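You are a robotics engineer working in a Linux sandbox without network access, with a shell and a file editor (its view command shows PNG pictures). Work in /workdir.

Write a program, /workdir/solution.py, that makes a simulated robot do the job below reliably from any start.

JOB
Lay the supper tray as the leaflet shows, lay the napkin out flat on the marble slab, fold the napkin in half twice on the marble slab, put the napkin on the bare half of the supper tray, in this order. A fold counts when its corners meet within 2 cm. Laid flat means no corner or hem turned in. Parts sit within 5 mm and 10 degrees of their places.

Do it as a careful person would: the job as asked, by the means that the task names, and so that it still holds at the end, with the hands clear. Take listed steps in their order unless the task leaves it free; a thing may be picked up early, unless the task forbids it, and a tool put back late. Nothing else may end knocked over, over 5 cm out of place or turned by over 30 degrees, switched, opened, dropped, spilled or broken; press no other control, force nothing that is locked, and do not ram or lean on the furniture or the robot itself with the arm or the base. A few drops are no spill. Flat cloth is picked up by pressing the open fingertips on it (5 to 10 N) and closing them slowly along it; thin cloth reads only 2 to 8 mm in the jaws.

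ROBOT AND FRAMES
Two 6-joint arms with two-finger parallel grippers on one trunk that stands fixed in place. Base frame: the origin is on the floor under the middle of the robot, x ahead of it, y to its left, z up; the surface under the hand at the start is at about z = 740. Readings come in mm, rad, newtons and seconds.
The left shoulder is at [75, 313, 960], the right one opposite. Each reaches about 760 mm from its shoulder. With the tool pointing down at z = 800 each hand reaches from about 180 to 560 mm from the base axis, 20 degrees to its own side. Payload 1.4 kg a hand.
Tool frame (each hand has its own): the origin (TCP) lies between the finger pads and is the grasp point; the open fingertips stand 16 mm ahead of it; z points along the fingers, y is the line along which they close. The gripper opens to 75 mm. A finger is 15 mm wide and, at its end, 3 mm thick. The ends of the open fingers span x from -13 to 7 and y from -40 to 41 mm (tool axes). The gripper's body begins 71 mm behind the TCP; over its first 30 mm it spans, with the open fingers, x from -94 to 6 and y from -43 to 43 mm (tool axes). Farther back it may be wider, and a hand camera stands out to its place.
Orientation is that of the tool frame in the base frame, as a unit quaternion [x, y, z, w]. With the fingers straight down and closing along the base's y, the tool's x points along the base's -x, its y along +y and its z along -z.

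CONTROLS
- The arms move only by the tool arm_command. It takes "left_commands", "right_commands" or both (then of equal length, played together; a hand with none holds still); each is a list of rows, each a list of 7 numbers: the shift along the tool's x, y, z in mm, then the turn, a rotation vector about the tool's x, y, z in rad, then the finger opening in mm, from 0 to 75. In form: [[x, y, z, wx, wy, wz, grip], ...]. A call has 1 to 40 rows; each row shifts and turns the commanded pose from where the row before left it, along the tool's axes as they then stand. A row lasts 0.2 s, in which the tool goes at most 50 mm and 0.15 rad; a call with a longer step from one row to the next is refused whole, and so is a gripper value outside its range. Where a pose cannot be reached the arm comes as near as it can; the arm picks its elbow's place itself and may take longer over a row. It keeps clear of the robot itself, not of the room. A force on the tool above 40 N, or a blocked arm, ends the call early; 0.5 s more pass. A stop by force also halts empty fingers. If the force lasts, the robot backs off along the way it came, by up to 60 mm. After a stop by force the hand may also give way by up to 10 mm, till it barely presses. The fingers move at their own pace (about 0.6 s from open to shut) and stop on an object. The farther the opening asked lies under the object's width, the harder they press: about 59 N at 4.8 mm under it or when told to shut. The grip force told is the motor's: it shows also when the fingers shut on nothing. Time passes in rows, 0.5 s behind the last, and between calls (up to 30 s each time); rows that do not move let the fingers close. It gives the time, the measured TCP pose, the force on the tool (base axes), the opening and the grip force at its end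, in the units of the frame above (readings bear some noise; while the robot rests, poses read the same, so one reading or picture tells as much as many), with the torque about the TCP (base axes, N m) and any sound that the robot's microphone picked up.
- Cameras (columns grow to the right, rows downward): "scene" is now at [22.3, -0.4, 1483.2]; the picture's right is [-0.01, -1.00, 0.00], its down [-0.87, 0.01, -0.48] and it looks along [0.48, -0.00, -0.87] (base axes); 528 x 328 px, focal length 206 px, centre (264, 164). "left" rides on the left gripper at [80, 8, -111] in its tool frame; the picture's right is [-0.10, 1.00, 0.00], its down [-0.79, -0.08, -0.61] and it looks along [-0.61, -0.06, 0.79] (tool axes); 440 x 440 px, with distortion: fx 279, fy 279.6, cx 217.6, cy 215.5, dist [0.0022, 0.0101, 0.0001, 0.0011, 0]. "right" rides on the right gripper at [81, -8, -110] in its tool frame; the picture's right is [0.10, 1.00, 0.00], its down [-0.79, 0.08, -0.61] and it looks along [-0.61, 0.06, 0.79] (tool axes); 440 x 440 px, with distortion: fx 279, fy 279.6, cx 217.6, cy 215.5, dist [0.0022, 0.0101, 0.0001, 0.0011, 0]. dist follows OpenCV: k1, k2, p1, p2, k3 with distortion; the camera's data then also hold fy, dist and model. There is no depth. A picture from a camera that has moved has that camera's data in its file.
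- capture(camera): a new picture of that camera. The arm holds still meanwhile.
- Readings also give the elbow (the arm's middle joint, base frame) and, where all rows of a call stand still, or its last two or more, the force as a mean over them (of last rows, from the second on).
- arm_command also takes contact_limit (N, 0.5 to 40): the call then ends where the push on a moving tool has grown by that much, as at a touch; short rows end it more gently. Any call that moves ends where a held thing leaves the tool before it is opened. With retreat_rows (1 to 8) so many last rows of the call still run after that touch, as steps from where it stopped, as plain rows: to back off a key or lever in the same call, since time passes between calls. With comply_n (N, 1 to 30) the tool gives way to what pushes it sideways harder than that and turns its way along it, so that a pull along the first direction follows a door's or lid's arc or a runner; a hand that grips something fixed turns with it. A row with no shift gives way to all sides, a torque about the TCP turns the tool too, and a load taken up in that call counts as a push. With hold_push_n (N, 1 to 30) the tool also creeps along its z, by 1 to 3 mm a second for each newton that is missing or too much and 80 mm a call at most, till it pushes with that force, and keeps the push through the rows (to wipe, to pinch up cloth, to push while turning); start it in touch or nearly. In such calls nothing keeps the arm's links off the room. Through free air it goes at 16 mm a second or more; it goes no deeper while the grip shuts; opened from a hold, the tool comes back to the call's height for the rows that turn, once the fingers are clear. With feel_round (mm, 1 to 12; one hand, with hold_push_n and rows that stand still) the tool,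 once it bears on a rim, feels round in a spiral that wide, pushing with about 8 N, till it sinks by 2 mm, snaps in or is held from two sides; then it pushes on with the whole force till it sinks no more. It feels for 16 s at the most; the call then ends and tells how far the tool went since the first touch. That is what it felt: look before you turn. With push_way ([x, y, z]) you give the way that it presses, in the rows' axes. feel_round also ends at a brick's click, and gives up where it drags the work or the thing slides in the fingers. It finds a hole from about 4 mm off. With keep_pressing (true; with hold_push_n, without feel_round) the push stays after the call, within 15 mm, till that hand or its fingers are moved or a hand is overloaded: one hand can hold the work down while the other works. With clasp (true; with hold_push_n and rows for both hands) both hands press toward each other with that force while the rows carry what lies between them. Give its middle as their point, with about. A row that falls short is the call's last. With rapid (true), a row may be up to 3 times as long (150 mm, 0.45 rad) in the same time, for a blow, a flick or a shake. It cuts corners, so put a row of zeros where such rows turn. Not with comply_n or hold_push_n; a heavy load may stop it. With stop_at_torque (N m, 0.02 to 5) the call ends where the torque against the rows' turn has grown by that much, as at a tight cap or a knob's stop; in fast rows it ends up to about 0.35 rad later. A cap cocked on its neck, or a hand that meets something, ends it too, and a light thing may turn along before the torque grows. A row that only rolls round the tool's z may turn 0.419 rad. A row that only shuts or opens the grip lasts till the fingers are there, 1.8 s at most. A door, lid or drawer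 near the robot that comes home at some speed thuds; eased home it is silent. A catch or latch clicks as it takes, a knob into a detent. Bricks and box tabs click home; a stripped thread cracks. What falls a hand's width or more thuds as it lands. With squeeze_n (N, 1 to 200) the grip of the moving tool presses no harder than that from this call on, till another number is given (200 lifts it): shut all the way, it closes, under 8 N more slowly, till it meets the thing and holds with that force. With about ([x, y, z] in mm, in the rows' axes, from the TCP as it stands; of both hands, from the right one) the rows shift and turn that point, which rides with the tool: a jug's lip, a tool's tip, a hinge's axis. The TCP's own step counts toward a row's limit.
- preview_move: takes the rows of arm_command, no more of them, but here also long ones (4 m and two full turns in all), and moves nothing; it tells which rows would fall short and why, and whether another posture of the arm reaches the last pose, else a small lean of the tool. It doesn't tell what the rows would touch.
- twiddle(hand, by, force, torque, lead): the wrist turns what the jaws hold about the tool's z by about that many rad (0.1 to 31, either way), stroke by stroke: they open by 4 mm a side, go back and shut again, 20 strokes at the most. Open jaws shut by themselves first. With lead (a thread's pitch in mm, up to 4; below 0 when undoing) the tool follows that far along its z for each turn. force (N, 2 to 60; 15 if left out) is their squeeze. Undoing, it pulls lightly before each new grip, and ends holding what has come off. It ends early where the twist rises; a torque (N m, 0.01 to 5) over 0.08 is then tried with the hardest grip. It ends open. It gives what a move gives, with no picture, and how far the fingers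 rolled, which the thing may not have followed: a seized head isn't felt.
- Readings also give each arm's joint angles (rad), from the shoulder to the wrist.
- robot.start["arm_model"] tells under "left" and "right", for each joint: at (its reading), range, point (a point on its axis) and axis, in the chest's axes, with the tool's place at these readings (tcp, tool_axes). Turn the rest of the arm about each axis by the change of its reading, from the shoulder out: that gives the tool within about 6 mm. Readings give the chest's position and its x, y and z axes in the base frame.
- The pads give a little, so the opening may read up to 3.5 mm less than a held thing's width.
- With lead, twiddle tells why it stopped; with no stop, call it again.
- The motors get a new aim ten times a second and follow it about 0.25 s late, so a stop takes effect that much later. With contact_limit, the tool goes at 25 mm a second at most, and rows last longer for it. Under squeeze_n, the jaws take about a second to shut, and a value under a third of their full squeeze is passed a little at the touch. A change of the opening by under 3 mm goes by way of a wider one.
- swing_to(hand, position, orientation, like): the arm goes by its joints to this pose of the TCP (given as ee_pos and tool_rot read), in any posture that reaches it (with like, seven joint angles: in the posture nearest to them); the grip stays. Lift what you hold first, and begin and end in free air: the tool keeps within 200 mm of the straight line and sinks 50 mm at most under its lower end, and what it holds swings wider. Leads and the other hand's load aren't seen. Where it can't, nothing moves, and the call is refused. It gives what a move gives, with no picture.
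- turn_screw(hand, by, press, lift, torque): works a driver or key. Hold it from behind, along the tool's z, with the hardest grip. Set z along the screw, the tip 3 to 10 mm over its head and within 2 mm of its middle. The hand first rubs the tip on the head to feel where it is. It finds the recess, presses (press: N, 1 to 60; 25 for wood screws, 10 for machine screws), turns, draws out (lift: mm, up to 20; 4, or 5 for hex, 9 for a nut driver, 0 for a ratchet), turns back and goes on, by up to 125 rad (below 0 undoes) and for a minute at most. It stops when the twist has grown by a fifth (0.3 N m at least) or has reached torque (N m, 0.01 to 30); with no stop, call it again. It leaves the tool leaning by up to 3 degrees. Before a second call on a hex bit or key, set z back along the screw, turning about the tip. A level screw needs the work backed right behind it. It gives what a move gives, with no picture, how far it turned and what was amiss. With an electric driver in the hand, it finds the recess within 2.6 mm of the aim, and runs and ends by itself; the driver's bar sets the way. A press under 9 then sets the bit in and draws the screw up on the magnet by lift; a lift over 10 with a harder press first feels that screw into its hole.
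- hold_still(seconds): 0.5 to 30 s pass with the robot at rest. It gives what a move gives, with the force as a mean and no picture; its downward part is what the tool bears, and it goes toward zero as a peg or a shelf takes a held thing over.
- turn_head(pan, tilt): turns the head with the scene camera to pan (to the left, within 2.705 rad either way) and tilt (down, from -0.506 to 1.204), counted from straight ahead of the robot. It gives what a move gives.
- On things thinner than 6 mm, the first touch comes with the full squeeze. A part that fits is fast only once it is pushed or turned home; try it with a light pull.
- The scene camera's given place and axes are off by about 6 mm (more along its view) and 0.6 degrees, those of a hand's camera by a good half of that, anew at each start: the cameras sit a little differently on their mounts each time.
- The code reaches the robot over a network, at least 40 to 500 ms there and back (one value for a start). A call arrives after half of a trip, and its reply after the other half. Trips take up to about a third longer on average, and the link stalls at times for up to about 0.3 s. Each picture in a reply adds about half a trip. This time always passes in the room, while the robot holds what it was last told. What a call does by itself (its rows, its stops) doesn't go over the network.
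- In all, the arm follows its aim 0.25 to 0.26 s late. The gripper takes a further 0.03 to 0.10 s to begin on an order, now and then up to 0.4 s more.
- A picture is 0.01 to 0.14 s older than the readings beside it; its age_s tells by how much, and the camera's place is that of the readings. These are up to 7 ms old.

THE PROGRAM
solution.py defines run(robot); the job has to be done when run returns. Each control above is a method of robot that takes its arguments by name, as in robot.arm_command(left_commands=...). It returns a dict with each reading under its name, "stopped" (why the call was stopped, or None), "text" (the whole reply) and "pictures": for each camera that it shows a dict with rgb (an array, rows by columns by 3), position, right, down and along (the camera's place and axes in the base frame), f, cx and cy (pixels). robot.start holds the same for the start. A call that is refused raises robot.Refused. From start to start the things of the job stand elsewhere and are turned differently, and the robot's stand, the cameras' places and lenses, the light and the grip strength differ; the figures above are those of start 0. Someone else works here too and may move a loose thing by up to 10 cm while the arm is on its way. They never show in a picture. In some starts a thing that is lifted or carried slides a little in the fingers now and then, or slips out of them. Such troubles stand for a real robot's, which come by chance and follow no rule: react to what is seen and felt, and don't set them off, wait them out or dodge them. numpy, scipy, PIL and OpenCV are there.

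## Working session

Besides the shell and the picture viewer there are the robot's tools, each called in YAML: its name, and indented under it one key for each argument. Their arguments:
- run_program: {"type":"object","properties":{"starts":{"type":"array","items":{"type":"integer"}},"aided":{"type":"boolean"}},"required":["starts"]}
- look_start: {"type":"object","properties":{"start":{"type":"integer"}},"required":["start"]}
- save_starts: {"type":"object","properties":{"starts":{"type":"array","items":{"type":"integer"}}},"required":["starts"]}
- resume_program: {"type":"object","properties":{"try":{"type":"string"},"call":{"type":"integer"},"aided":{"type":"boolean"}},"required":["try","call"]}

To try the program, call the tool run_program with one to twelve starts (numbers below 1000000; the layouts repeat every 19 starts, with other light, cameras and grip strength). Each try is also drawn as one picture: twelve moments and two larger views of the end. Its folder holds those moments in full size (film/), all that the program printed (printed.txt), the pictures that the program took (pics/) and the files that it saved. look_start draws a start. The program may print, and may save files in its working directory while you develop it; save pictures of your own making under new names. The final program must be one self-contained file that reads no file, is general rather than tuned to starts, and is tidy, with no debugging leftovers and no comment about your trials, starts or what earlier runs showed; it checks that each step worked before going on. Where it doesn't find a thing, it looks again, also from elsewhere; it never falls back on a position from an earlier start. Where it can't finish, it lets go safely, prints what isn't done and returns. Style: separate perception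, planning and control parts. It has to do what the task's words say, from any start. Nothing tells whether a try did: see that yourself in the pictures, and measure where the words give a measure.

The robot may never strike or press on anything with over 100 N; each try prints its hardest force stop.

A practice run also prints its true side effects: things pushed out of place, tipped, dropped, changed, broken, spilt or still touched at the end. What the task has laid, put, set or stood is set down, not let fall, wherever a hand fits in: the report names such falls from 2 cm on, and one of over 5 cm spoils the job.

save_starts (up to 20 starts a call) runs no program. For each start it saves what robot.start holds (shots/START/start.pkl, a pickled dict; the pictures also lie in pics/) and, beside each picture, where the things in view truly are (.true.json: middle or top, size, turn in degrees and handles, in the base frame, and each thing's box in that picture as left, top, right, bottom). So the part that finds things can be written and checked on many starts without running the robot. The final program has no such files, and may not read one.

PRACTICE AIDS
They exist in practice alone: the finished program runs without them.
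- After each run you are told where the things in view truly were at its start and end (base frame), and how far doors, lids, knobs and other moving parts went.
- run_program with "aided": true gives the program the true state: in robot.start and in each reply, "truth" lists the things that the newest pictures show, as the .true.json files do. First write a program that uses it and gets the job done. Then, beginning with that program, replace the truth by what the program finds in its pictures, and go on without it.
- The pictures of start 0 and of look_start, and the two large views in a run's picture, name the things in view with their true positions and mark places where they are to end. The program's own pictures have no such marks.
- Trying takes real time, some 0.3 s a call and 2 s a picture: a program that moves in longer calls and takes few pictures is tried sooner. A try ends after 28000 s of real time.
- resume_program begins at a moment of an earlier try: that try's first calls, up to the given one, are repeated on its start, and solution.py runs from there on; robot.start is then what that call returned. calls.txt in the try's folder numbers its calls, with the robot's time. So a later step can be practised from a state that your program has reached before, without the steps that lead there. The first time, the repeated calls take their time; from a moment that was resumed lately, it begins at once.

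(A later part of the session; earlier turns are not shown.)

```bash
cd /workdir && cat dev/p0_geometry.py dev/p1_views.py
```

```text
"""Lays the supper tray, then flattens the napkin, folds it twice and puts it on the tray.

Parts: geometry, perception, planning, control and the job. Lengths are in mm, angles in rad."""

from functools import cached_property, reduce

import cv2
import numpy as np
from scipy import ndimage
from scipy.sparse.csgraph import dijkstra
from scipy.spatial.transform import Rotation

# ======================================================================================
# Geometry
# ======================================================================================

TABLE_Z = 740.0
JOINTS = [0, 1, 3, 4, 5, 6]          # the third of the seven readings is no joint
UP = np.array([0.0, 0.0, 1.0])


class Trouble(Exception):
    """A step could not be done as planned."""


def norm(v):
    return np.sqrt(np.einsum("...i,...i", v, v))


def unit(v):
    return np.asarray(v, float) / np.maximum(norm(v), 1e-9)[..., None]


def turn(vector):
    """Rotation matrices of rotation vectors."""
    vector = np.asarray(vector, float)
    return Rotation.from_rotvec(vector.reshape(-1, 3)).as_matrix().reshape(vector.shape + (3,))


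def turn_vector(matrix):
    return Rotation.from_matrix(matrix.reshape(-1, 3, 3)).as_rotvec().reshape(matrix.shape[:-1])


def about(axis, angle):
    return turn(np.asarray(angle, float)[..., None] * axis)


def apply(matrix, vector):
    return (matrix @ np.asarray(vector, float)[..., None])[..., 0]


def wrap(angle, period=2 * np.pi):
    return (angle + period / 2) % period - period / 2


def heading(v):
    return np.arctan2(np.asarray(v)[..., 1], np.asarray(v)[..., 0])


def way(angle):
    return np.stack([np.cos(angle), np.sin(angle), np.zeros_like(angle)], -1)


def at_height(point, z):
    return np.stack(np.broadcast_arrays(np.asarray(point)[..., 0], np.asarray(point)[..., 1], z), -1).astype(float)


def combinations(*ranges):
    return [grid.ravel() for grid in np.meshgrid(*ranges, indexing="ij")]


def resample(rows, marks, count):
    """So many rows, evenly spaced by their rising marks."""
    return np.array([np.interp(np.linspace(marks[0], marks[-1], count), marks, column) for column in rows.T]).T


def tool_axes(yaw, tilt=0.0):
    """Fingers down, the hand's back toward the heading yaw, the tips swung that way by tilt."""
    return about(UP, yaw) @ about([0, 1, 0], np.pi - np.asarray(tilt))


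def camera_axes(picture):
    return turn(turn_vector(np.array([picture["right"], picture["down"], picture["along"]]).T))


class Kinematics:
    """One arm's joints, from the model that the robot gives. All methods take arrays of poses too."""

    MARGIN = 0.09
    LEVEL = np.array([0, 0, np.pi / 2, 0, np.pi / 2, 0])    # the posture with the tool pointing along x

    def __init__(self, start, side):
        model = start["arm_model"][side]
        chest, origin = np.array(start["chest axes"]).T, np.array(start["chest position"])
        self.at = np.array(model["at"])[JOINTS]
        limits = np.array(model["range"])[JOINTS]
        self.low, self.high = limits[:, 0] + self.MARGIN, limits[:, 1] - self.MARGIN
        self.points = np.array(model["point"])[JOINTS] @ chest.T + origin
        self.axes = unit(np.array(model["axis"])[JOINTS] @ chest.T)
        self.tcp = chest @ model["tcp"] + origin
        self.tool = turn(turn_vector(chest @ np.array(model["tool_axes"]).T))
        self.base = self.points[0]
        self.level = self.chain(self.LEVEL)

    def chain(self, q):
        """The tool's place and axes, and each joint's point and axis."""
        steps = about(self.axes, q - self.at)
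        rot, shift, points, axes = np.eye(3) + 0 * steps[..., 0, :, :], 0.0, [], []
        for joint, (point, axis) in enumerate(zip(self.points, self.axes)):
            points.append(rot @ point + shift)
            axes.append(rot @ axis)
            rot = rot @ steps[..., joint, :, :]
            shift = points[-1] - rot @ point
        return rot @ self.tcp + shift, rot @ self.tool, np.stack(points, -2), np.stack(axes, -2)

    def pose(self, q):
        return self.chain(q)[:2]

    def bearing(self, point):
        return heading(np.asarray(point)[..., :2] - self.base[:2])

    def solve(self, place, axes):
        """Joint angles for a pose with the elbow up, whatever the joints' limits; NaN if it is too far."""
        tcp, tool, points, joint_axes = self.level
        wrist0 = at_height(points[4], points[5, 2])
        wrist = place + axes @ (tool.T @ (wrist0 - tcp))
        yaw = self.bearing(wrist) - self.bearing(wrist0)
        rest = about(UP, -yaw) @ axes @ tool.T
        pitch = np.arctan2(-rest[..., 2, 0], rest[..., 0, 0])
        swing = np.arcsin(np.clip(rest[..., 1, 0], -1, 1))
        roll = np.arctan2(-rest[..., 1, 2], rest[..., 1, 1])
        shoulder, elbow, bend, end0, end = [norm(p[..., :2] - self.base[:2]) - 1j * p[..., 2]
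                                            for p in (*points[1:4], wrist0, wrist)]
        upper, fore = elbow - shoulder, bend - elbow
        span = end - (end0 - bend) * np.exp(1j * pitch) - shoulder
        with np.errstate(invalid="ignore"):
            lift = np.arccos((abs(upper) ** 2 + abs(span) ** 2 - abs(fore) ** 2) / (2 * abs(upper * span)))
        first = np.angle(span / upper) - lift
        second = np.angle((span - upper * np.exp(1j * np.nan_to_num(first))) / fore)
        return self.LEVEL + np.stack([yaw * joint_axes[0, 2], wrap(first), wrap(second - first), wrap(pitch - second),
                                      swing * joint_axes[4, 2], roll * joint_axes[5, 0]], -1)


class ArmModel:
    """Where a hand and its camera truly are at given motor angles.

    The 15 errors are joint offsets, a shift of the base, and a shift and a turn of the camera."""

    SPREAD = np.r_[np.radians([0.6, 0.4, 0.4, 3, 3, 3]), 20, 20, 8, 3.5, 3.5, 3.5, np.radians([0.25] * 3)]
    BACKLASH = np.radians([0.2, 0.08, 0.05, 0.09, 0.14, 0.1])

    def __init__(self, start, side):
        self.side, self.kin = side, Kinematics(start, side)
        picture = start["pictures"][side]
        self.mount_place = self.kin.tool.T @ (picture["position"] - self.kin.tcp)
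        self.mount_axes = self.kin.tool.T @ camera_axes(picture)
        self.errors, self.white = np.zeros(15), np.zeros(2)

    def pose(self, q):
        place, axes = self.kin.pose(q + self.errors[:6])
        return place + self.errors[6:9], axes

    def solve(self, place, axes, spare=0.03):
        """Motor angles for true poses, and whether the arm can take them neither stretched out nor folded up."""
        q = self.kin.solve(place - self.errors[6:9], axes) - self.errors[:6]
        within = ((q > self.kin.low + spare) & (q < self.kin.high - spare)).all(-1)
        return np.nan_to_num(q), within & (np.abs(q[..., 2] - 1.55) < 1.28 - 6 * spare)

    def mount(self):
        return self.mount_place + self.errors[9:12], turn(self.errors[12:]) @ self.mount_axes

    def camera(self, q):
        (place, axes), (offset, mount) = self.pose(q), self.mount()
        return place + axes @ offset, axes @ mount

    def camera_jacobian(self, q):
        """Shift and turn of the camera for a change of each error."""
        place, axes, points, joint_axes = self.kin.chain(q + self.errors[:6])
        jac = np.zeros((6, 15))
        jac[:3, :6] = np.cross(joint_axes, place + axes @ self.mount()[0] - points).T
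        jac[3:, :6], jac[:3, 6:9], jac[:3, 9:12], jac[3:, 12:] = joint_axes.T, np.eye(3), axes, axes
        return jac

    def balls(self, q, opening, true=True):
        """Middles and radii of balls that fill the fingers, the hand and the arm: truly, or as the robot reads them."""
        place, axes, points, joint_axes = self.kin.chain(q + true * self.errors[:6])
        hand = hand_balls(opening, self.mount_place[1])
        shoulder, elbow, bend, wrist = np.moveaxis(points[..., 1:5, :], -2, 0)
        outward = joint_axes[..., 4, :] * self.kin.level[3][4, 2]
        links = [(wrist + 15 * outward, 42), (bend, 42)]
        links += [(bend + (elbow - bend) * t, 48) for t in (0.25, 0.5, 0.75, 1)]
        links += [(elbow + (shoulder - elbow) * t, 42) for t in (0.2, 0.4, 0.6, 0.8, 1)]
        links += [(points[..., 0, :], 45)]
        middles = np.concatenate([place[..., None, :] + hand[:, :3] @ np.swapaxes(axes, -1, -2),
                                  np.stack([link[0] for link in links], -2)], -2)
        return middles + true * self.errors[6:9], np.r_[hand[:, 3], [link[1] for link in links]]


FINGERTIP = np.array([6.5, 1.7, 15.5])      # the shut +y finger's end as the hand's camera sees it
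TIPS = np.array([2.0, 0.0, 16.0])           # the point between the fingertips
FINGER_SECTIONS = [(16, -3, 7, 2.5), (-16, -26, 8, 6.5), (-53, -70, 8, 23), (-70, -90, 8, 25)]  # z, x from, x to, thickness
FINGER_BALLS, HAND_BALLS, UPPER_ARM_BALLS = slice(0, 30), slice(0, 45), slice(-6, None)


def hand_balls(opening, camera_y):
    """Rows of x, y, z and radius in tool axes."""
    finger = [(4.5, 13.5, 2.5), (-1, 13.5, 2.5), (4, 4, 3), (-8, 4, 3), (4, -7, 3.5), (-15, -7, 3.5), (3, -19, 4.5),
              (-10, -19, 4.5), (-24, -19, 4.5), (0, -35, 8), (-18, -35, 8), (-37, -35, 8), (-4, -59, 14), (-40, -59, 14),
              (-78, -61, 14)]
    balls = [(x, side * (opening / 2 + r - 0.7), z, r) for x, z, r in finger for side in (-1, 1)]
    balls += [(x, y, -76, 15) for x in (-10, -44, -78) for y in (-34, 0, 34)]
    balls += [(-44, 0, -105, 34), (-44, 0, -135, 33), (-44, 0, -166, 35), (10, 0, -120, 10), (45, 0, -120, 10),
              (88, camera_y, -120, 21)]
    return np.array(balls, float)


def hand_hulls(opening):
    """Convex pieces of the gripper in tool axes: two for each finger, then the body."""
    hulls = []
    for side in (-1, 1):
        for pair in zip(FINGER_SECTIONS, FINGER_SECTIONS[1:]):
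            hulls.append([[x, side * (opening / 2 + y), z] for z, x0, x1, thick in pair
                          for x in (x0, x1) for y in (0, thick)])
    hulls.append([[x, y, z] for x in (-92, -12) for y in (-48, 48) for z in (-62, -100)])
    hulls.append([[x, y + opening / 2, z] for x in (-12, 8) for y in (-37, 26) for z in (-62, -75)])
    return [np.array(h, float) for h in hulls]


def signed_distance(beyond):
    """The distance from a solid of points that lie so far beyond each pair of its faces."""
    return norm(np.maximum(beyond, 0)) + np.minimum(reduce(np.maximum, np.moveaxis(beyond, -1, 0)), 0)


class Box:
    def __init__(self, middle, half, axes=np.eye(3)):
        self.middle, self.half, self.axes = np.asarray(middle, float), np.asarray(half, float), axes

    def distance(self, points):
        return signed_distance(np.abs((points - self.middle) @ self.axes) - self.half)


class Cylinder:
    def __init__(self, foot, axis, length, radius):
        self.middle, self.axis, self.half = foot + axis * length / 2, axis, np.array([length / 2, radius])

    def distance(self, points):
        along = (points - self.middle) @ self.axis
        return signed_distance(np.stack([np.abs(along), norm(points - self.middle - along[..., None] * self.axis)], -1) - self.half)


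class Balls:
    def __init__(self, middles, radii):
        self.middles, self.radii = middles, radii

    def distance(self, points):
        squares = (points ** 2).sum(-1)[..., None] - 2 * points @ self.middles.T + (self.middles ** 2).sum(-1)
        return (np.sqrt(np.abs(squares)) - self.radii).min(-1)


# ======================================================================================
# Perception: pictures and calibration
# ======================================================================================

class Grid:
    """A level raster; rows run along x, columns along y."""

    def __init__(self, low, high, step=1.0):
        self.low, self.step = np.asarray(low, float)[:2], step
        self.shape = tuple(np.ceil((np.asarray(high)[:2] - self.low) / step).astype(int))

    def points(self, z=TABLE_Z):
        x, y = np.indices(self.shape) * self.step + self.low[:, None, None]
        return np.stack([x, y, np.full(self.shape, z)], -1)

    def place(self, pixels):
        return np.asarray(pixels, float)[..., ::-1] * self.step + self.low

    def pixel(self, places):
        return ((np.asarray(places)[..., :2] - self.low) / self.step)[..., ::-1]


def sample(image, pixels, outside=0):
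    """The image's values at pixels of any shape."""
    flat = np.asarray(pixels, np.float32).reshape(-1, 2)
    padded = np.resize(flat, (len(flat) // 512 + 1, 512, 2))
    values = cv2.remap(image, padded, None, cv2.INTER_LINEAR, borderValue=(outside,) * 4)
    return values.reshape(-1, *image.shape[2:])[:len(flat)].reshape(np.shape(pixels)[:-1] + image.shape[2:])


def disc(radius):
    return cv2.getStructuringElement(cv2.MORPH_ELLIPSE, (2 * int(radius) + 1,) * 2)


def blur(image, sigma):
    return cv2.GaussianBlur(np.asarray(image, np.float32), (0, 0), sigma)


class View:
    """A hand camera's picture and where it was taken from."""

    # warmth = log(R / B) and redness = log(R B / G^2) beside those of the marble, and the spread of each
    COLOURS = {"white": (0.04, -0.02, 0.13, 0.05), "pale": (0.44, -0.11, 0.09, 0.045), "wood": (0.77, -0.16, 0.1, 0.05),
               "tray": (0.8, 0.18, 0.14, 0.055), "brown": (1.3, 0, 0.19, 0.12), "red": (1.25, 0.9, 0.3, 0.2),
               "gold": (1.55, -0.95, 0.35, 0.22), "blue": (-0.75, 0.05, 0.3, 0.15)}

    def __init__(self, picture, model, q, opening):
        self.rgb = np.ascontiguousarray(picture["rgb"])
        self.matrix = np.array([[picture["f"], 0, picture["cx"]],
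                                [0, picture.get("fy", picture["f"]), picture["cy"]], [0, 0, 1]])
        self.dist = np.array(picture.get("dist", np.zeros(5)), float)
        self.model, self.q, self.opening = model, q, opening
        self.slack = np.zeros(6)
        self.locate()
        logs = np.log(blur(self.rgb, 0.7) + 6)
        self.warmth, self.redness = logs @ np.float32([1, 0, -1]), logs @ np.float32([1, -2, 1])

    def locate(self):
        self.tool = self.model.pose(self.q + self.slack)
        self.place, self.axes = self.model.camera(self.q + self.slack)

    def project(self, points):
        return self.pixels((np.asarray(points) - self.place) @ self.axes)

    def pixels(self, local):
        depth = np.maximum(local[..., 2], 1.0)
        x, y = local[..., 0] / depth, local[..., 1] / depth
        k1, k2, p1, p2 = self.dist[:4]
        r2 = x * x + y * y
        near = r2 < 4
        radial = 1 + near * (k1 * r2 + k2 * r2 * r2)
        u = x * radial + near * (2 * p1 * x * y + p2 * (r2 + 2 * x * x))
        v = y * radial + near * (p1 * (r2 + 2 * y * y) + 2 * p2 * x * y)
        return np.stack([u, v], -1) * self.matrix.diagonal()[:2] + self.matrix[:2, 2]

    def local_rays(self, pixels):
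        flat = cv2.undistortPoints(np.array(pixels, float).reshape(-1, 1, 2), self.matrix, self.dist)
        return np.c_[flat.reshape(-1, 2), np.ones(len(flat))].reshape(np.shape(pixels)[:-1] + (3,))

    def on_level(self, pixels, z=TABLE_Z):
        rays = self.local_rays(pixels) @ self.axes.T
        return self.place + rays * ((z - self.place[2]) / np.minimum(rays[..., 2:], -1e-3))

    @cached_property
    def shows(self):
        """For each colour, how likely each pixel is of it."""
        warmth, redness = self.warmth - self.model.white[0], self.redness - self.model.white[1]
        odds = np.float32([(1 + ((warmth - w) / dw) ** 2 / 4 + ((redness - r) / dr) ** 2 / 4) ** -3
                           for w, r, dw, dr in self.COLOURS.values()])
        shares = dict(zip(self.COLOURS, odds / odds.sum(0)))
        lit = np.clip(blur(self.rgb[..., 1], 0.7) / 30 - 1, 0, 1)
        shares["blue"] += 0.5 * (1 - lit) * shares["white"]
        shares["white"] *= lit
        shares["glossy"] = shares["white"] + 0.6 * shares["pale"] + 0.3 * shares["wood"]     # it mirrors the wood
        shares["brown"] += 0.8 * shares["tray"]
        return shares

    @cached_property
    def clear(self):
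        return self.free(4)

    def free(self, margin=2):
        """1 where the picture shows something else than the own gripper."""
        mask = np.zeros(self.rgb.shape[:2], np.uint8)
        for hull in hand_hulls(self.opening):
            pixels = self.project(hull @ self.tool[1].T + self.tool[0])
            cv2.fillConvexPoly(mask, cv2.convexHull(np.int32(np.round(pixels))), 1)
        return 1 - cv2.dilate(mask, disc(margin))


def mosaic(views, points, layer):
    """A layer's values at the points, each from the view that sees it best, and which points are seen at all."""
    values, best = 0.0, np.zeros(points.shape[:-1])
    for view in views:
        pixels, rays = view.project(points), view.place - points
        merit = (sample(np.float32(view.free(8)), pixels) > 0.99) * rays[..., 2] ** 2 / norm(rays) ** 3
        more = sample(layer(view), pixels)
        values = np.where((merit > best).reshape(best.shape + (1,) * (more.ndim - best.ndim)), more, values)
        best = np.maximum(best, merit)
    return values, best > 0


def find_white(views):
    """Warmth and redness that the marble has for this camera."""
    tints = np.concatenate([np.dstack([v.warmth, v.redness])[(v.clear > 0) & (v.rgb[..., 1] > 100)] for v in views])
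    white = np.array([0.17, -0.03])
    for width in (0.2, 0.12, 0.08):
        white = np.median(tints[(np.abs(tints - white) < width).all(1)], 0)
    return np.float32(white)


def find_fingertips(views):
    """Pixels of the two open fingertips: the fingers stay dark while the background changes."""
    zoom = 4
    bright = np.max([blur(v.rgb[..., 0], 0.6) for v in views], 0)
    view, tips = views[0], []
    for side in (-1, 1):
        tip = (FINGERTIP + [0, view.opening / 2, 0]) * [1, side, 1]
        left, top = np.int32(view.project(view.tool[0] + view.tool[1] @ tip)) - 30
        patch = cv2.resize(bright[top:top + 80, left:left + 60], None, fx=zoom, fy=zoom, interpolation=cv2.INTER_CUBIC)
        labels, _ = ndimage.label(patch < (np.percentile(patch, 4) + np.percentile(patch, 65)) / 2)
        rows, columns = np.nonzero(labels == np.bincount(labels[-1], minlength=2)[1:].argmax() + 1)
        if len(rows) > 1000 and rows.min() > 0:
            pixel = np.array([columns[rows < rows.min() + 10].mean() + 0.5, rows.min()]) / zoom - 0.5
            tips.append((tip, view.local_rays(pixel + [left, top])))
    return tips


class Calibration:
    """Finds both arms' errors from the table's texture in overlapping pictures, and from the fingertips."""

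    SLACK = np.radians([0.12, 0.08, 0.08, 0.15, 0.15, 0.15])

    def __init__(self, models):
        self.models, self.views, self.tips = list(models), [], {}
        self.features, self.pairs, self.rays = [], [], []
        self.decks = []     # boxes whose tops lie above the table
        self.sift = cv2.SIFT_create(1200, contrastThreshold=0.01)

    def add(self, view):
        middle = view.on_level([220, 130])
        grid = Grid(np.maximum(middle[:2] - 380, [150, -2000]), np.minimum(middle[:2] + 380, [800, 2000]))
        if min(grid.shape) < 100:
            return
        points = grid.points()
        pixels = view.project(points)
        smooth = blur(view.rgb, 1.5)
        red = (smooth[..., 0] > 1.9 * smooth[..., 1]) & (smooth[..., 2] > 0.55 * smooth[..., 1])
        usable = view.free(16) & (cv2.dilate(np.uint8(red | (smooth.max(2) < 50)), disc(7)) == 0)
        mask = (sample(usable, pixels) > 0) & (np.linalg.norm(points - view.place, axis=2) < 2 * (view.place[2] - TABLE_Z))
        grey = sample(cv2.cvtColor(view.rgb, cv2.COLOR_RGB2GRAY), pixels)
        keys, codes = self.sift.detectAndCompute(grey, cv2.erode(np.uint8(mask), disc(5)))
        if len(keys) < 20:
            return
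        places = grid.place([k.pt for k in keys])
        rays = view.local_rays(view.project(np.c_[places, np.full(len(places), TABLE_Z)]))
        for index, (other_places, other_rays, other_codes) in enumerate(self.features):
            found = np.array([(a.queryIdx, a.trainIdx) for a, b in cv2.BFMatcher().knnMatch(codes, other_codes, k=2)
                              if a.distance < 0.78 * b.distance
                              and np.abs(places[a.queryIdx] - other_places[a.trainIdx]).max() < 110])
            if len(found) >= 12:
                _, good = cv2.findHomography(places[found[:, 0]], other_places[found[:, 1]], cv2.RANSAC, 1.6)
                found = found[good.ravel() > 0]
            if len(found) >= 12:
                for a, b in found[::len(found) // 50 + 1]:
                    self.pairs.append((len(self.views), index))
                    self.rays.append((rays[a], other_rays[b]))
        self.views.append(view)
        self.features.append((places, rays, codes))

    def solve(self, scales=(30, 15, 8, 4, 2, 1.2, 0.8, 0.6, 0.6, 0.6)):
        """Refines the errors; gives the median mismatch in pixels."""
        pairs, rays = np.array(self.pairs), np.array(self.rays)
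        levels = self._levels(pairs, rays)
        pairs, rays, levels = [part[np.isfinite(levels)] for part in (pairs, rays, levels)]
        spread = np.concatenate([ArmModel.SPREAD] * 2 + [self.SLACK] * len(self.views))
        for scale in scales:
            state = np.concatenate([m.errors for m in self.models] + [v.slack for v in self.views])
            miss, jac = self._match_terms(pairs, rays, levels)
            weight = np.repeat(1 / (1 + (miss ** 2).sum(1) / scale ** 2), 2) / 0.6
            rows, misses = [jac * weight[:, None], np.diag(1 / spread)], [miss.ravel() * weight, state / spread]
            for index, model in enumerate(self.models):
                own, own_jac = numeric_jacobian(lambda errors: self._own_terms(model, errors), model.errors,
                                                1e-3 * ArmModel.SPREAD)
                rows.append(np.pad(own_jac, ((0, 0), (15 * index, len(state) - 15 * index - 15))))
                misses.append(own)
            rows = np.vstack(rows)
            state = state - np.linalg.solve(rows.T @ rows, rows.T @ np.concatenate(misses))
            for model, errors in zip(self.models, state[:30].reshape(2, 15)):
                model.errors = errors
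            for view, slack in zip(self.views, state[30:].reshape(-1, 6)):
                view.slack = slack
                view.locate()
        return float(np.median(np.linalg.norm(miss, axis=1)))

    def _reach(self, pairs, rays, levels):
        """The cameras' places for each match, and the ways from there to its level."""
        origins = np.array([v.place for v in self.views])[pairs]
        ways = np.einsum("nkij,nkj->nki", np.array([v.axes for v in self.views])[pairs], rays)
        return origins, ways * (levels[:, None, None] - origins[..., 2:]) / ways[..., 2:]

    def _levels(self, pairs, rays):
        """The height of each matched point; NaN near the edge of a deck."""
        levels = np.full(len(pairs), TABLE_Z)
        points = sum(self._reach(pairs, rays, levels)).mean(1)
        for deck in self.decks:
            beyond = (np.abs((points - deck.middle) @ deck.axes) - deck.half)[:, :2].max(1)
            levels[beyond < 24] = np.nan
            levels[beyond < -10] = deck.middle[2] + deck.half[2]
        return levels

    def _match_terms(self, pairs, rays, levels):
        """How far apart the two rays of each match meet the table, and the derivatives of that."""
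        count = len(self.views)
        chain = np.zeros((count, 6, 30 + 6 * count))
        for index, view in enumerate(self.views):
            first, camera = 15 * self.models.index(view.model), view.model.camera_jacobian(view.q)
            chain[index, :, first:first + 15] = camera
            chain[index, :, 30 + 6 * index:36 + 6 * index] = camera[:, :6]
        origins, reach = self._reach(pairs, rays, levels)
        flatten = np.eye(3)[:2] - (reach[..., :2] / reach[..., 2:])[..., None] * UP
        local = np.concatenate([flatten, np.cross(reach[:, :, None], flatten)], -1)
        pixel = ((reach ** 2).sum(2) / -reach[..., 2]).mean(1) / self.views[0].matrix[0, 0]
        jac = np.zeros((len(pairs), 2, count, 6))
        jac[np.arange(len(pairs)), :, pairs[:, 0]] = local[:, 0]
        jac[np.arange(len(pairs)), :, pairs[:, 1]] = -local[:, 1]
        hits = (origins + reach)[..., :2]
        jac = (jac / pixel[:, None, None, None]).reshape(-1, 6 * count) @ chain.reshape(6 * count, -1)
        return (hits[:, 0] - hits[:, 1]) / pixel[:, None], jac

    def _own_terms(self, model, errors):
        """The fingertips show where they should, and the hand is near its reading at the start."""
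        kept, model.errors = model.errors, errors
        terms = [(model.pose(model.kin.at)[0] - model.kin.tcp) / 5.0]
        place, axes = model.mount()
        for tip, ray in self.tips.get(model.side, []):
            local = (tip - place) @ axes
            terms.append((local[:2] / local[2] - ray[:2]) / 0.002)
        model.errors = kept
        return np.concatenate(terms)


def numeric_jacobian(function, x, steps):
    value = function(x)
    return value, np.array([(function(x + d) - value) / s for d, s in zip(np.diag(steps), steps)]).T
```

```bash
cd /workdir && cat dev/p2_things.py dev/p3_napkin.py
```

```text
# ======================================================================================
# Perception: rigid things
# ======================================================================================
# A shape is a list of parts. edges(eye) of a part gives the points of its outline as seen from
# there, the way out of the outline at each, and the colour inside.

def across_sight(points, tangents, outward, eye):
    normals = unit(np.cross(tangents, points - eye))
    return normals * np.sign((normals * outward).sum(-1, keepdims=True))


class Block:
    def __init__(self, colour, half, middle=(0, 0, 0), rounding=0.0, step=12.0):
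        rows = []
        for along, first, second in (np.roll(np.eye(3), k, 0) for k in range(3)):
            count = int(2 * along @ half / step)
            for a, b, share in zip(*combinations([-1, 1], [-1, 1], (2 * np.arange(count) + 1 - count) / max(count, 1))):
                rows.append([a * first + b * second + share * along, along, a * first, b * second])
        corners, self.tangents, self.first, self.second = np.moveaxis(rows, 1, 0)
        self.colour, self.rounding, self.points = colour, rounding, corners * (np.array(half) - rounding) + middle

    def edges(self, eye):
        rays = eye - self.points
        rim = (rays * self.first).sum(1) * (rays * self.second).sum(1) < 0
        normals = across_sight(self.points, self.tangents, self.first + self.second, eye)[rim]
        return self.points[rim] + self.rounding * normals, normals, np.full(rim.sum(), self.colour)


class Oval:
    """The edge of a flat patch; with side = -1, of a hole in it."""

    def __init__(self, colour, middle, semiaxes, side=1):
        circle = way(np.arange(48) * np.pi / 24)
        self.outward, self.tangents = side * circle[:, :2] @ semiaxes, np.cross(UP, circle)[:, :2] @ semiaxes
        self.colour, self.points = colour, middle + side * self.outward

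    def edges(self, eye):
        return self.points, across_sight(self.points, self.tangents, self.outward, eye), np.full(48, self.colour)


class Lathe:
    """A turned body around its middle. Its profile has rows of radius, height and the colour from there on."""

    def __init__(self, *profile):
        self.knots = np.array([row[:2] for row in profile], float)
        self.knots[:, 1] -= self.knots[:, 1].max() / 2
        self.colours = np.array([row[2] for row in profile[:-1]])
        self.runs = np.diff(self.knots, axis=0)
        self.normals = unit(self.runs[:, ::-1] * [1, -1])
        section = cv2.fillPoly(np.zeros((400, 400), np.uint8), [np.int32(np.round(4 * self.knots + [0, 200]))], 1)
        self.core = cv2.erode(section, disc(3))

    def edges(self, eye):
        def revolve(flat, angles):
            return flat[..., :1] * way(angles) + flat[..., 1:] * UP

        found = []
        for knot, run, normal, colour in zip(self.knots, self.runs, self.normals, self.colours):
            count = int(norm(run) / 2.5)
            cosine = (normal @ knot - normal[1] * eye[2]) / (normal[0] * norm(eye[:2]) + 1e-9)
            if count and normal[0] > 0 and abs(cosine) < 1:
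                shares, angles = combinations((np.arange(count) + 0.5) / count, heading(eye) + np.arccos(cosine) * np.r_[-1, 1])
                found.append((revolve(knot + np.outer(shares, run), angles), revolve(normal, angles), np.full(2 * count, colour)))
        for k in range(1, len(self.runs)):
            angles = np.arange(0, 2 * np.pi, 2.5 / self.knots[k, 0])
            points, (below, above) = revolve(self.knots[k], angles), self.normals[k - 1:k + 1]
            first, second = [((eye - points) * revolve(normal, angles)).sum(1) > 0 for normal in (below, above)]
            rim = (first != second) & (below @ self.runs[k] < 0)
            keep = rim | (first & second & (self.colours[k - 1] != self.colours[k]))
            outward = revolve(np.where(rim[:, None], below + above, self.runs[k]), angles)
            normals = across_sight(points, way(angles + np.pi / 2), outward, eye)
            found.append((points[keep], normals[keep], self.colours[k - first[keep]]))
        points, normals, colours = [np.concatenate(part) for part in zip(*found)]
        ahead = points + unit(eye - points) * np.geomspace(1.5, 80, 40)[:, None, None]
        seen = ~sample(self.core, np.stack([4 * norm(ahead[..., :2]), 4 * ahead[..., 2] + 200], -1)).any(0)
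        return points[seen], normals[seen], colours[seen]


def edge_evidence(shape, pose, view, offsets, screens):
    """For each point of the outline: its shift in pixels per shift and turn of the pose, and how much the
    picture looks like its edge at each of the offsets."""
    place, axes = pose
    points, normals, colours = [np.concatenate(p) for p in zip(*[part.edges((view.place - place) @ axes) for part in shape])]
    levers, normals = points @ axes.T, normals @ axes.T
    rays = view.place - place - levers
    seen = sample(view.clear, view.project(place + levers)) > 0
    for screen in screens:
        seen &= screen.distance(place + levers + unit(rays) * np.arange(0, 120, 5)[:, None, None]).min(0) > 1.5
    levers, normals, colours, pixel = levers[seen], normals[seen], colours[seen], norm(rays[seen])[:, None] / view.matrix[0, 0]
    if not seen.any():
        return np.zeros((0, 6)), np.zeros((0, len(offsets)))
    lines = view.project(place + levers[:, None] + (pixel * normals)[:, None] * offsets[:, None])
    rgb = sample(np.float32(view.rgb), lines)
    slope = norm(ndimage.gaussian_filter1d(rgb, 1.6, 1, order=1))
    contrast = slope / (ndimage.uniform_filter1d(norm(rgb), 13, 1) + 40)
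    sharp = (slope / (ndimage.maximum_filter1d(slope, 9, 1) + 1e-6)) ** 6
    colour = np.zeros(slope.shape)
    for name in set(colours):
        colour[colours == name] = sample(view.shows[name], lines[colours == name])
    colour = np.pad(ndimage.uniform_filter1d(colour, 5, 1), ((0, 0), (6, 6)), "edge")
    inside, outside = colour[:, :-12], colour[:, 12:]
    clear = ndimage.minimum_filter1d(sample(view.clear, lines), 7, 1)
    evidence = clear * sharp * contrast ** 2 / (contrast ** 2 + 0.015 ** 2) * (0.1 + 0.9 * inside) * (1 - 0.5 * outside)
    return np.c_[normals, np.cross(levers, normals)] / pixel, evidence


def fit_shape(shape, guess, views, spread, frame=np.eye(3), screens=(), widths=(9, 4, 2, 1.2)):
    """The pose near a guess whose outline fits the pictures, and how well (0 to 1).

    spread tells how far the guess may be off along and about the axes of the frame."""
    (place, axes), both = guess, np.kron(np.eye(2), frame)
    prior = both @ np.diag(1 / np.square(spread)) @ both.T
    for width in widths:
        offsets = np.arange(-int(2.5 * width) - 5, int(2.5 * width) + 5.1, 0.5)
        jac, evidence = [np.concatenate(p) for p in zip(*[edge_evidence(shape, (place, axes), v, offsets, screens) for v in views])]
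        if len(jac) < 15:
            return guess, 0.0
        gone, step = np.r_[place - guess[0], turn_vector(axes @ guess[1].T)], np.zeros(6)
        for sigma in width * np.geomspace(1, 0.55, 8):
            near = evidence * np.exp(-0.5 * ((offsets - (jac @ step)[:, None]) / sigma) ** 2)
            weight = 0.3 / (near.sum(1) + 0.8) / max(sigma, 0.8) ** 2
            step = np.linalg.solve(jac.T * (weight * near.sum(1)) @ jac + prior, jac.T @ (weight * (near @ offsets)) - prior @ gone)
        place, axes = place + step[:3], turn(step[3:]) @ axes
    near = evidence * np.exp(-0.5 * ((offsets - (jac @ step)[:, None]) / 1.5) ** 2)
    return (place, axes), near.max(1).sum() / (len(near) + 40)


def lying(yaw):
    return about(UP, yaw) @ about([0, 1, 0], np.pi / 2)


class Item:
    """A thing for the tray. Its own z runs from its foot to its top, or along the spoon's handle to the bowl.

    marks are rows of height, radius and colour by which it is spotted, the most telling one first.
    grips are the heights at which it may be held, seat is its middle's place in the tray's axes."""

    def __init__(self, name, shape, marks, radius, ends, grips, seat):
        self.name, self.shape, self.marks, self.radius, self.ends, self.grips = name, shape, marks, radius, ends, grips
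        self.seat, self.stands = np.array(seat, float), isinstance(shape[0], Lathe)
        self.pose = None

    def solid(self, pose=None):
        place, axes = pose or self.pose
        return Cylinder(place + self.ends[0] * axes[:, 2], axes[:, 2], self.ends[1] - self.ends[0], self.radius)

    def vote(self, views, places, ways):
        """How well the colours in each view suit the item at each of the places, and whether the view shows it."""
        votes, seen = [], []
        for view in views:
            aside, score, clear = unit(np.cross(ways, places - view.place)), 0, 0
            for height, radius, colour in self.marks:
                pixels = view.project(places + height * ways + aside * np.r_[0.6, -0.6, 1.3 + 4 / radius, -1.3 - 4 / radius][:, None, None] * radius)
                found, free = sample(view.shows[colour], pixels), sample(view.clear, pixels)[:2].min(0)
                score = score + free * (0.4 * found[:2].mean(0) if colour == "white" else found[:2].mean(0) - found[2:].mean(0))
                clear = clear + free / len(self.marks)
            rays = view.place - places
            votes.append(score / len(self.marks))
            seen.append(clear * (rays[:, 2] > 0.3 * norm(rays)))
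        return np.array(votes) * (np.array(seen) > 0), np.array(seen)

    def search(self, views, low, high, screens=()):
        """The best fitting pose at rest within these bounds, and how well it fits."""
        grid, (key_height, key_radius, key) = Grid(low, high, 4.0), self.marks[0]
        rests = [(self.radius + lift, lying(np.radians(np.arange(0, 360, 20 if self.stands else 6))))
                 for lift in ([4] if self.stands else [3, 19])] + [(4 - self.ends[0], np.eye(3)[None])] * self.stands
        results = [(None, 0.0)]
        for height, turns in rests:
            points = grid.points(TABLE_Z + height + key_height * turns[0, 2, 2]).reshape(-1, 3)
            pixels = [view.project(points) for view in views]
            share = sum(sample(v.shows[key] * v.clear, p) for v, p in zip(views, pixels))
            share = blur((share / (0.5 + sum(sample(v.clear, p) for v, p in zip(views, pixels)))).reshape(grid.shape), key_radius / 8)
            spots, turned = combinations(np.argsort(blur(share, key_radius / 2) - share, axis=None)[:400], range(len(turns)))
            ways = turns[turned, :, 2]
            places = points[spots] - key_height * ways
            votes, seen = self.vote(views, places, ways)
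            merit = votes.sum(0) / (seen.sum(0) + 0.7)
            for _ in range(2 if len(turns) == 1 else 4):
                best = merit.argmax()
                merit[(norm(places - places[best]) < 25) & (ways @ ways[best] > 0.7)] = -1
                order = np.argsort([-share / norm(view.place - places[best]) for view, share in zip(views, seen[:, best])])
                chosen = [views[k] for k in order[:4] if seen[k, best] > 0.5]
                if chosen:
                    results.append(self.fit_at_rest((places[best], turns[turned[best]]), chosen, screens))
        return max(results, key=lambda result: result[1])

    def fit_at_rest(self, guess, views, screens=(), height_spread=5.0):
        upright = guess[1][2, 2] > 0.7
        spread = [10, 10, height_spread] + ([0.12, 0.12, 1e-3] if upright else [1e-3, 0.06, 0.3])
        return fit_shape(self.shape, guess, views, spread, about(UP, heading(guess[1][:, 2])), screens)


TRAY_FLOOR, RING_HEIGHT = 8.0, 8.0


def make_items():
    """The things in the leaflet's order."""
    cup = Lathe((0, 0, "blue"), (23.8, 0, "blue"), (23.8, 10, "blue"), (27, 19, "blue"), (27.5, 55, "blue"), (24.5, 55, "blue"),
                (24.5, 49, "white"), (0, 49))
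    bottle = Lathe((0, 0, "glossy"), (18.7, 0, "glossy"), (18.7, 48, "glossy"), (10.8, 64, "glossy"), (11.2, 71, "gold"),
                   (11.2, 80, "gold"), (0, 80))
    shaker = Lathe((0, 0, "brown"), (15, 0, "brown"), (15, 44, "glossy"), (15.5, 54, "glossy"), (8, 58, "glossy"), (0, 58))
    spoon = [Block("red", [5, 6, 46], rounding=2.5, step=3), Oval("glossy", [0, 0, 82], [[0, 14.5, 0], [0, 0, 21]])]
    return [Item("cup", [cup], [(5, 27, "blue"), (-15, 24, "blue")], 27.5, (-27.5, 27.5), [12, 3], [122, 64, 35.5]),
            Item("bottle", [bottle], [(36, 11, "gold"), (0, 19, "white"), (-25, 19, "white")], 19, (-40, 40), [0, -9],
                 [126, -10, 48]),
            Item("shaker", [shaker], [(-7, 15, "brown"), (-22, 15, "brown"), (22, 15, "white")], 15.3, (-29, 29), [7, -1],
                 [126, -74, 37]),
            Item("spoon", spoon, [(h, 6, "red") for h in (0, -40, -20, 20, 40)] + [(82, 14, "white")], 6, (-46, 103), [4, -6],
                 [64, -22, 23])]


def find_plate(views, colour, half, low, high, z, yaws, lean=0.0):
    """The box of a flat, oblong thing whose middle lies within these bounds, and how well it fits."""
    places, turns = Grid(low, high, 14.0).points(z).reshape(-1, 3), about(UP, np.radians(yaws)) @ about([0, 1, 0], lean)
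    rim = way(np.arange(24) * np.pi / 12)
    rim = rim / np.abs(rim).max(1, keepdims=True) * (np.add(half, [[-14], [14]]))[:, None]
    points = np.float32(places[:, None, None, None] + rim @ np.swapaxes(turns, 1, 2)[:, None])
    found, seen = 0.0, 0.5
    for view in views:
        pixels = view.project(points)
        found, seen = found + sample((view.shows[colour] - 0.4) * view.clear, pixels), seen + sample(view.clear, pixels)
    merit = (found / seen).sum(-1) @ [1, -1]
    results = []
    for _ in range(4):
        place, turned = np.unravel_index(merit.argmax(), merit.shape)
        merit[norm(places - places[place]) < 40] = -np.inf
        results.append(fit_shape([Block(colour, half)], (places[place], turns[turned]), views, [15, 15, 0.01, 1e-4, 1e-4, 0.1]))
    (middle, axes), quality = max(results, key=lambda result: result[1])
    return Box(middle, half, axes), quality


class Tray:
    """The tray's pose is that of the middle of its underside."""

    def __init__(self, box, items):
        self.pose = at_height(box.middle, TABLE_Z), box.axes
        self.holders = {item: [Oval("pale", at_height(item.seat, TRAY_FLOOR + RING_HEIGHT), (radius + 2 * side) * np.eye(3)[:2], side)
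                               for side in (-1, 1)] for item, radius in zip(items, (28, 23.2, 19.2))}
        prongs = [Block("pale", [2.2, 4, 3], items[-1].seat + [x, y, -2], step=2) for x in (-10, 10) for y in (-32, 32)]
        self.shape = self.holders[items[-1]] = sum(self.holders.values(), prongs)

    def point(self, own):
        return self.pose[0] + self.pose[1] @ own

    def seat(self, item, pose=None):
        place, axes = pose or self.pose
        return place + axes @ item.seat, axes if item.stands else axes @ lying(np.pi / 2)

    def box(self, own=(0, 0, 11), half=(170, 115, 11)):
        return Box(self.point(own), half, self.pose[1])

    def solids(self):
        rims = [self.box([166 * side, 0, 11], [4, 115, 11]) for side in (-1, 1)]
        rims += [self.box([0, 111 * side, 11], [170, 4, 11]) for side in (-1, 1)]
        rests = [self.box([64, y, 12], [12, 4, 12]) for y in (10, -54)]
        return rims + rests + [self.box([0, 0, 0], [170, 115, 5]), self.box([37, 0, 8], [3, 110, 8]),
                               self.box([125, 0, 8], [28, 95, 6])]


class Table:
    """Where the tray, the slab, the serving board and the leaflet are."""

    def __init__(self, views):
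        def find(name, *search, **more):
            box, quality = find_plate(views, *search, **more)
            if quality < 0.15:
                raise Trouble(f"the {name} is not in view")
            return box

        self.tray = find("tray", "tray", [170, 115, 11], [260, -330], [540, 130], TABLE_Z + 11, range(-10, 11, 5))
        beside = self.tray.middle
        self.slab = find("slab", "white", [200, 200, 0], beside + [-90, 290, 0], beside + [120, 450, 0], TABLE_Z, [-5, 0, 5])
        beside = self.slab.middle
        self.board = find("board", "pale", [135, 80, 5], beside + [-130, 180, 0], beside + [80, 440, 0], TABLE_Z + 5,
                          range(-30, 31, 5))
        self.leaflet = find("leaflet", "white", [148.5, 210, 1], beside + [240, -200, 0], beside + [420, 160, 0],
                            TABLE_Z + 133, range(-25, 26, 5), lean=-1.1)


# ======================================================================================
# Perception: the napkin
# ======================================================================================

NAPKIN_SIDE = 288.0


class Napkin:
    """The napkin's outline from above, and its four outermost corners, anticlockwise from the near right one."""

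    def __init__(self, views, middle, tray):
        grid = Grid(middle - 260, middle + 260)
        points = grid.points(middle[2] + 3)
        red, self.seen = mosaic(views, points, lambda view: view.redness)
        plain = np.median(red[self.seen & (np.abs(red) < 0.15)])
        checks = self.seen & (red - plain > np.where(tray.distance(points) < 14, 0.6, 0.27))
        checks = cv2.morphologyEx(np.uint8(checks), cv2.MORPH_OPEN, disc(1))
        whole = cv2.dilate(cv2.erode(checks, disc(5)), disc(9))     # a whole check has pale cloth around it
        cloth = cv2.morphologyEx(checks | whole, cv2.MORPH_CLOSE, disc(14))
        outlines = cv2.findContours(cloth, cv2.RETR_EXTERNAL, cv2.CHAIN_APPROX_NONE)[0]
        outline = max(outlines, key=cv2.contourArea, default=None)
        if outline is None or cv2.contourArea(outline) < 5000:
            raise Trouble("the napkin is not in view")
        self.grid, self.area, self.pattern = grid, cv2.contourArea(outline), blur(dark_checks(red - plain), 1.5)
        self.outline = at_height(grid.place(outline[:, 0]), TABLE_Z)
        self.hull = at_height(grid.place(cv2.convexHull(outline)[:, 0]), TABLE_Z)
        self.corners = widest_four(self.hull)
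        self.middle = self.corners.mean(0)

    def edge(self, start, end, low, high):
        """A point and the direction of the outline between low and high mm along the way from start to end."""
        ahead = unit(end - start)
        inward = np.cross(UP, ahead) * np.sign(np.cross(ahead, self.middle - start)[2])
        along, across = (self.outline - start) @ ahead, (self.outline - start) @ inward
        stops = np.linspace(low, high, 24)
        depth = np.array([across[np.abs(along - stop) < 4].min(initial=99) for stop in stops])
        slope = np.median((depth[12:] - depth[:12]) / (stops[12] - stops[0]))
        return start + np.median(depth - slope * stops) * inward, unit(ahead + slope * inward)

    def frame(self):
        """Where the corners would be if the four sides ran straight on."""
        sides = zip(self.corners, np.roll(self.corners, -1, 0))
        lines = [self.edge(a, b, 0.08 * norm(b - a), 0.92 * norm(b - a)) for a, b in sides]
        return np.array([crossing(*lines[k - 1], *lines[k]) for k in range(4)])

    def hem_point(self, corner, toward, distance):
        """The point of the edge at that distance from a corner, and the way inward there."""
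        start, end, other = self.corners[[corner, toward, (2 * corner - toward) % 4]]
        point, ahead = self.edge(start, end, max(distance - 25, 4), distance + 35)
        meeting = crossing(point, ahead, *self.edge(start, other, 4, 40))
        inward = np.cross(UP, ahead) * np.sign(np.cross(end - start, self.middle - start)[2])
        return point + (distance + np.clip((meeting - point) @ ahead, -6, 6)) * ahead, inward

    def dents(self):
        """How far the outline stays from each corner of the frame, and how far it strays from each side."""
        frame = self.frame()
        rim = np.linspace(frame, np.roll(frame, -1, 0), 25)
        gaps = norm(rim[:, :, None] - self.outline).min(-1)
        return gaps[0], gaps[3:-3].max(0)

    def sides(self):
        frame = self.frame()
        return norm(np.roll(frame, -1, 0) - frame)

    def is_flat(self):
        return self.area > 0.93 * NAPKIN_SIDE ** 2 and self.sides().min() > NAPKIN_SIDE - 24

    def still_lies(self, view, corner):
        """Whether the view shows cloth where that corner lay."""
        patch = self.frame()[corner] + 30 * unit(self.middle - self.frame()[corner])
        red, seen = mosaic([view], Grid(patch - 20, patch + 20, 2).points(), lambda view: view.redness)
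        return seen.mean() > 0.3 and (red[seen] > 0.5).mean() > 0.1

    def motion(self, views, behind, ahead, spin, shift):
        """Renews the turn and shift that the cloth ahead of the point behind has made, by its checks and its edge."""
        points = self.grid.points(TABLE_Z + 3)[::4, ::4].reshape(-1, 3)
        hull = np.float32(self.hull[:, :2])
        points = points[(points - behind) @ ahead > 12]
        points = points[[cv2.pointPolygonTest(hull, tuple(point[:2]), True) > -28 for point in points]]
        places, values = [], []
        for view in views:
            red, seen = mosaic([view], points, lambda view: view.redness)
            seen &= norm(points - view.place) < 1.9 * (view.place[2] - TABLE_Z)
            plain = view.redness[(view.free() > 0) & (np.abs(view.redness) < 0.15)]
            places += list(points[seen])
            values += list(dark_checks(red[seen] - np.median(plain)))
        if len(places) < 60:
            return spin, shift
        some = np.linspace(0, len(places) - 1, 700).astype(int)
        places, values = (np.array(places)[some] - shift) @ spin, np.array(values)[some]
        pivot, best = places.mean(0), np.zeros(3)
        for steps, count in (([2.5, 2.5, 0.03], 10), ([0.6, 0.6, 0.007], 4)):
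            tried = best + np.array(combinations(*[np.arange(-n, n + 1) for n in (count, count, 4)])).T * steps
            before = (places - pivot - at_height(tried, 0)[:, None]) @ about(UP, tried[:, 2]) + pivot
            misfit = np.abs(sample(self.pattern, self.grid.pixel(before)) - values).mean(1)
            best = tried[(misfit + 0.02 * ((tried / [25, 20, 0.1]) ** 2).sum(1)).argmin()]
        more = about(UP, best[2])
        return spin @ more, shift + spin @ (pivot + at_height(best, 0) - more @ pivot)


def dark_checks(redness):
    return np.clip((redness - 0.08) / 0.6, 0, 1)


def crossing(first, first_way, second, second_way):
    sine = np.cross(first_way, second_way)[2]
    return first + first_way * np.cross(second - first, second_way)[2] / (sine if abs(sine) > 0.05 else np.inf)


def widest_four(hull):
    """The four points of a convex outline that span the largest area."""
    height = np.cross((hull[None] - hull[:, None])[:, :, None], (hull[None] - hull[:, None])[:, None])[..., 2]
    a, c = np.unravel_index((height.max(2) - height.min(2)).argmax(), height.shape[:2])
    corners = hull[[a, height[a, c].argmin(), c, height[a, c].argmax()]]
    return np.roll(corners, -corners.sum(1).argmin(), 0)
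```

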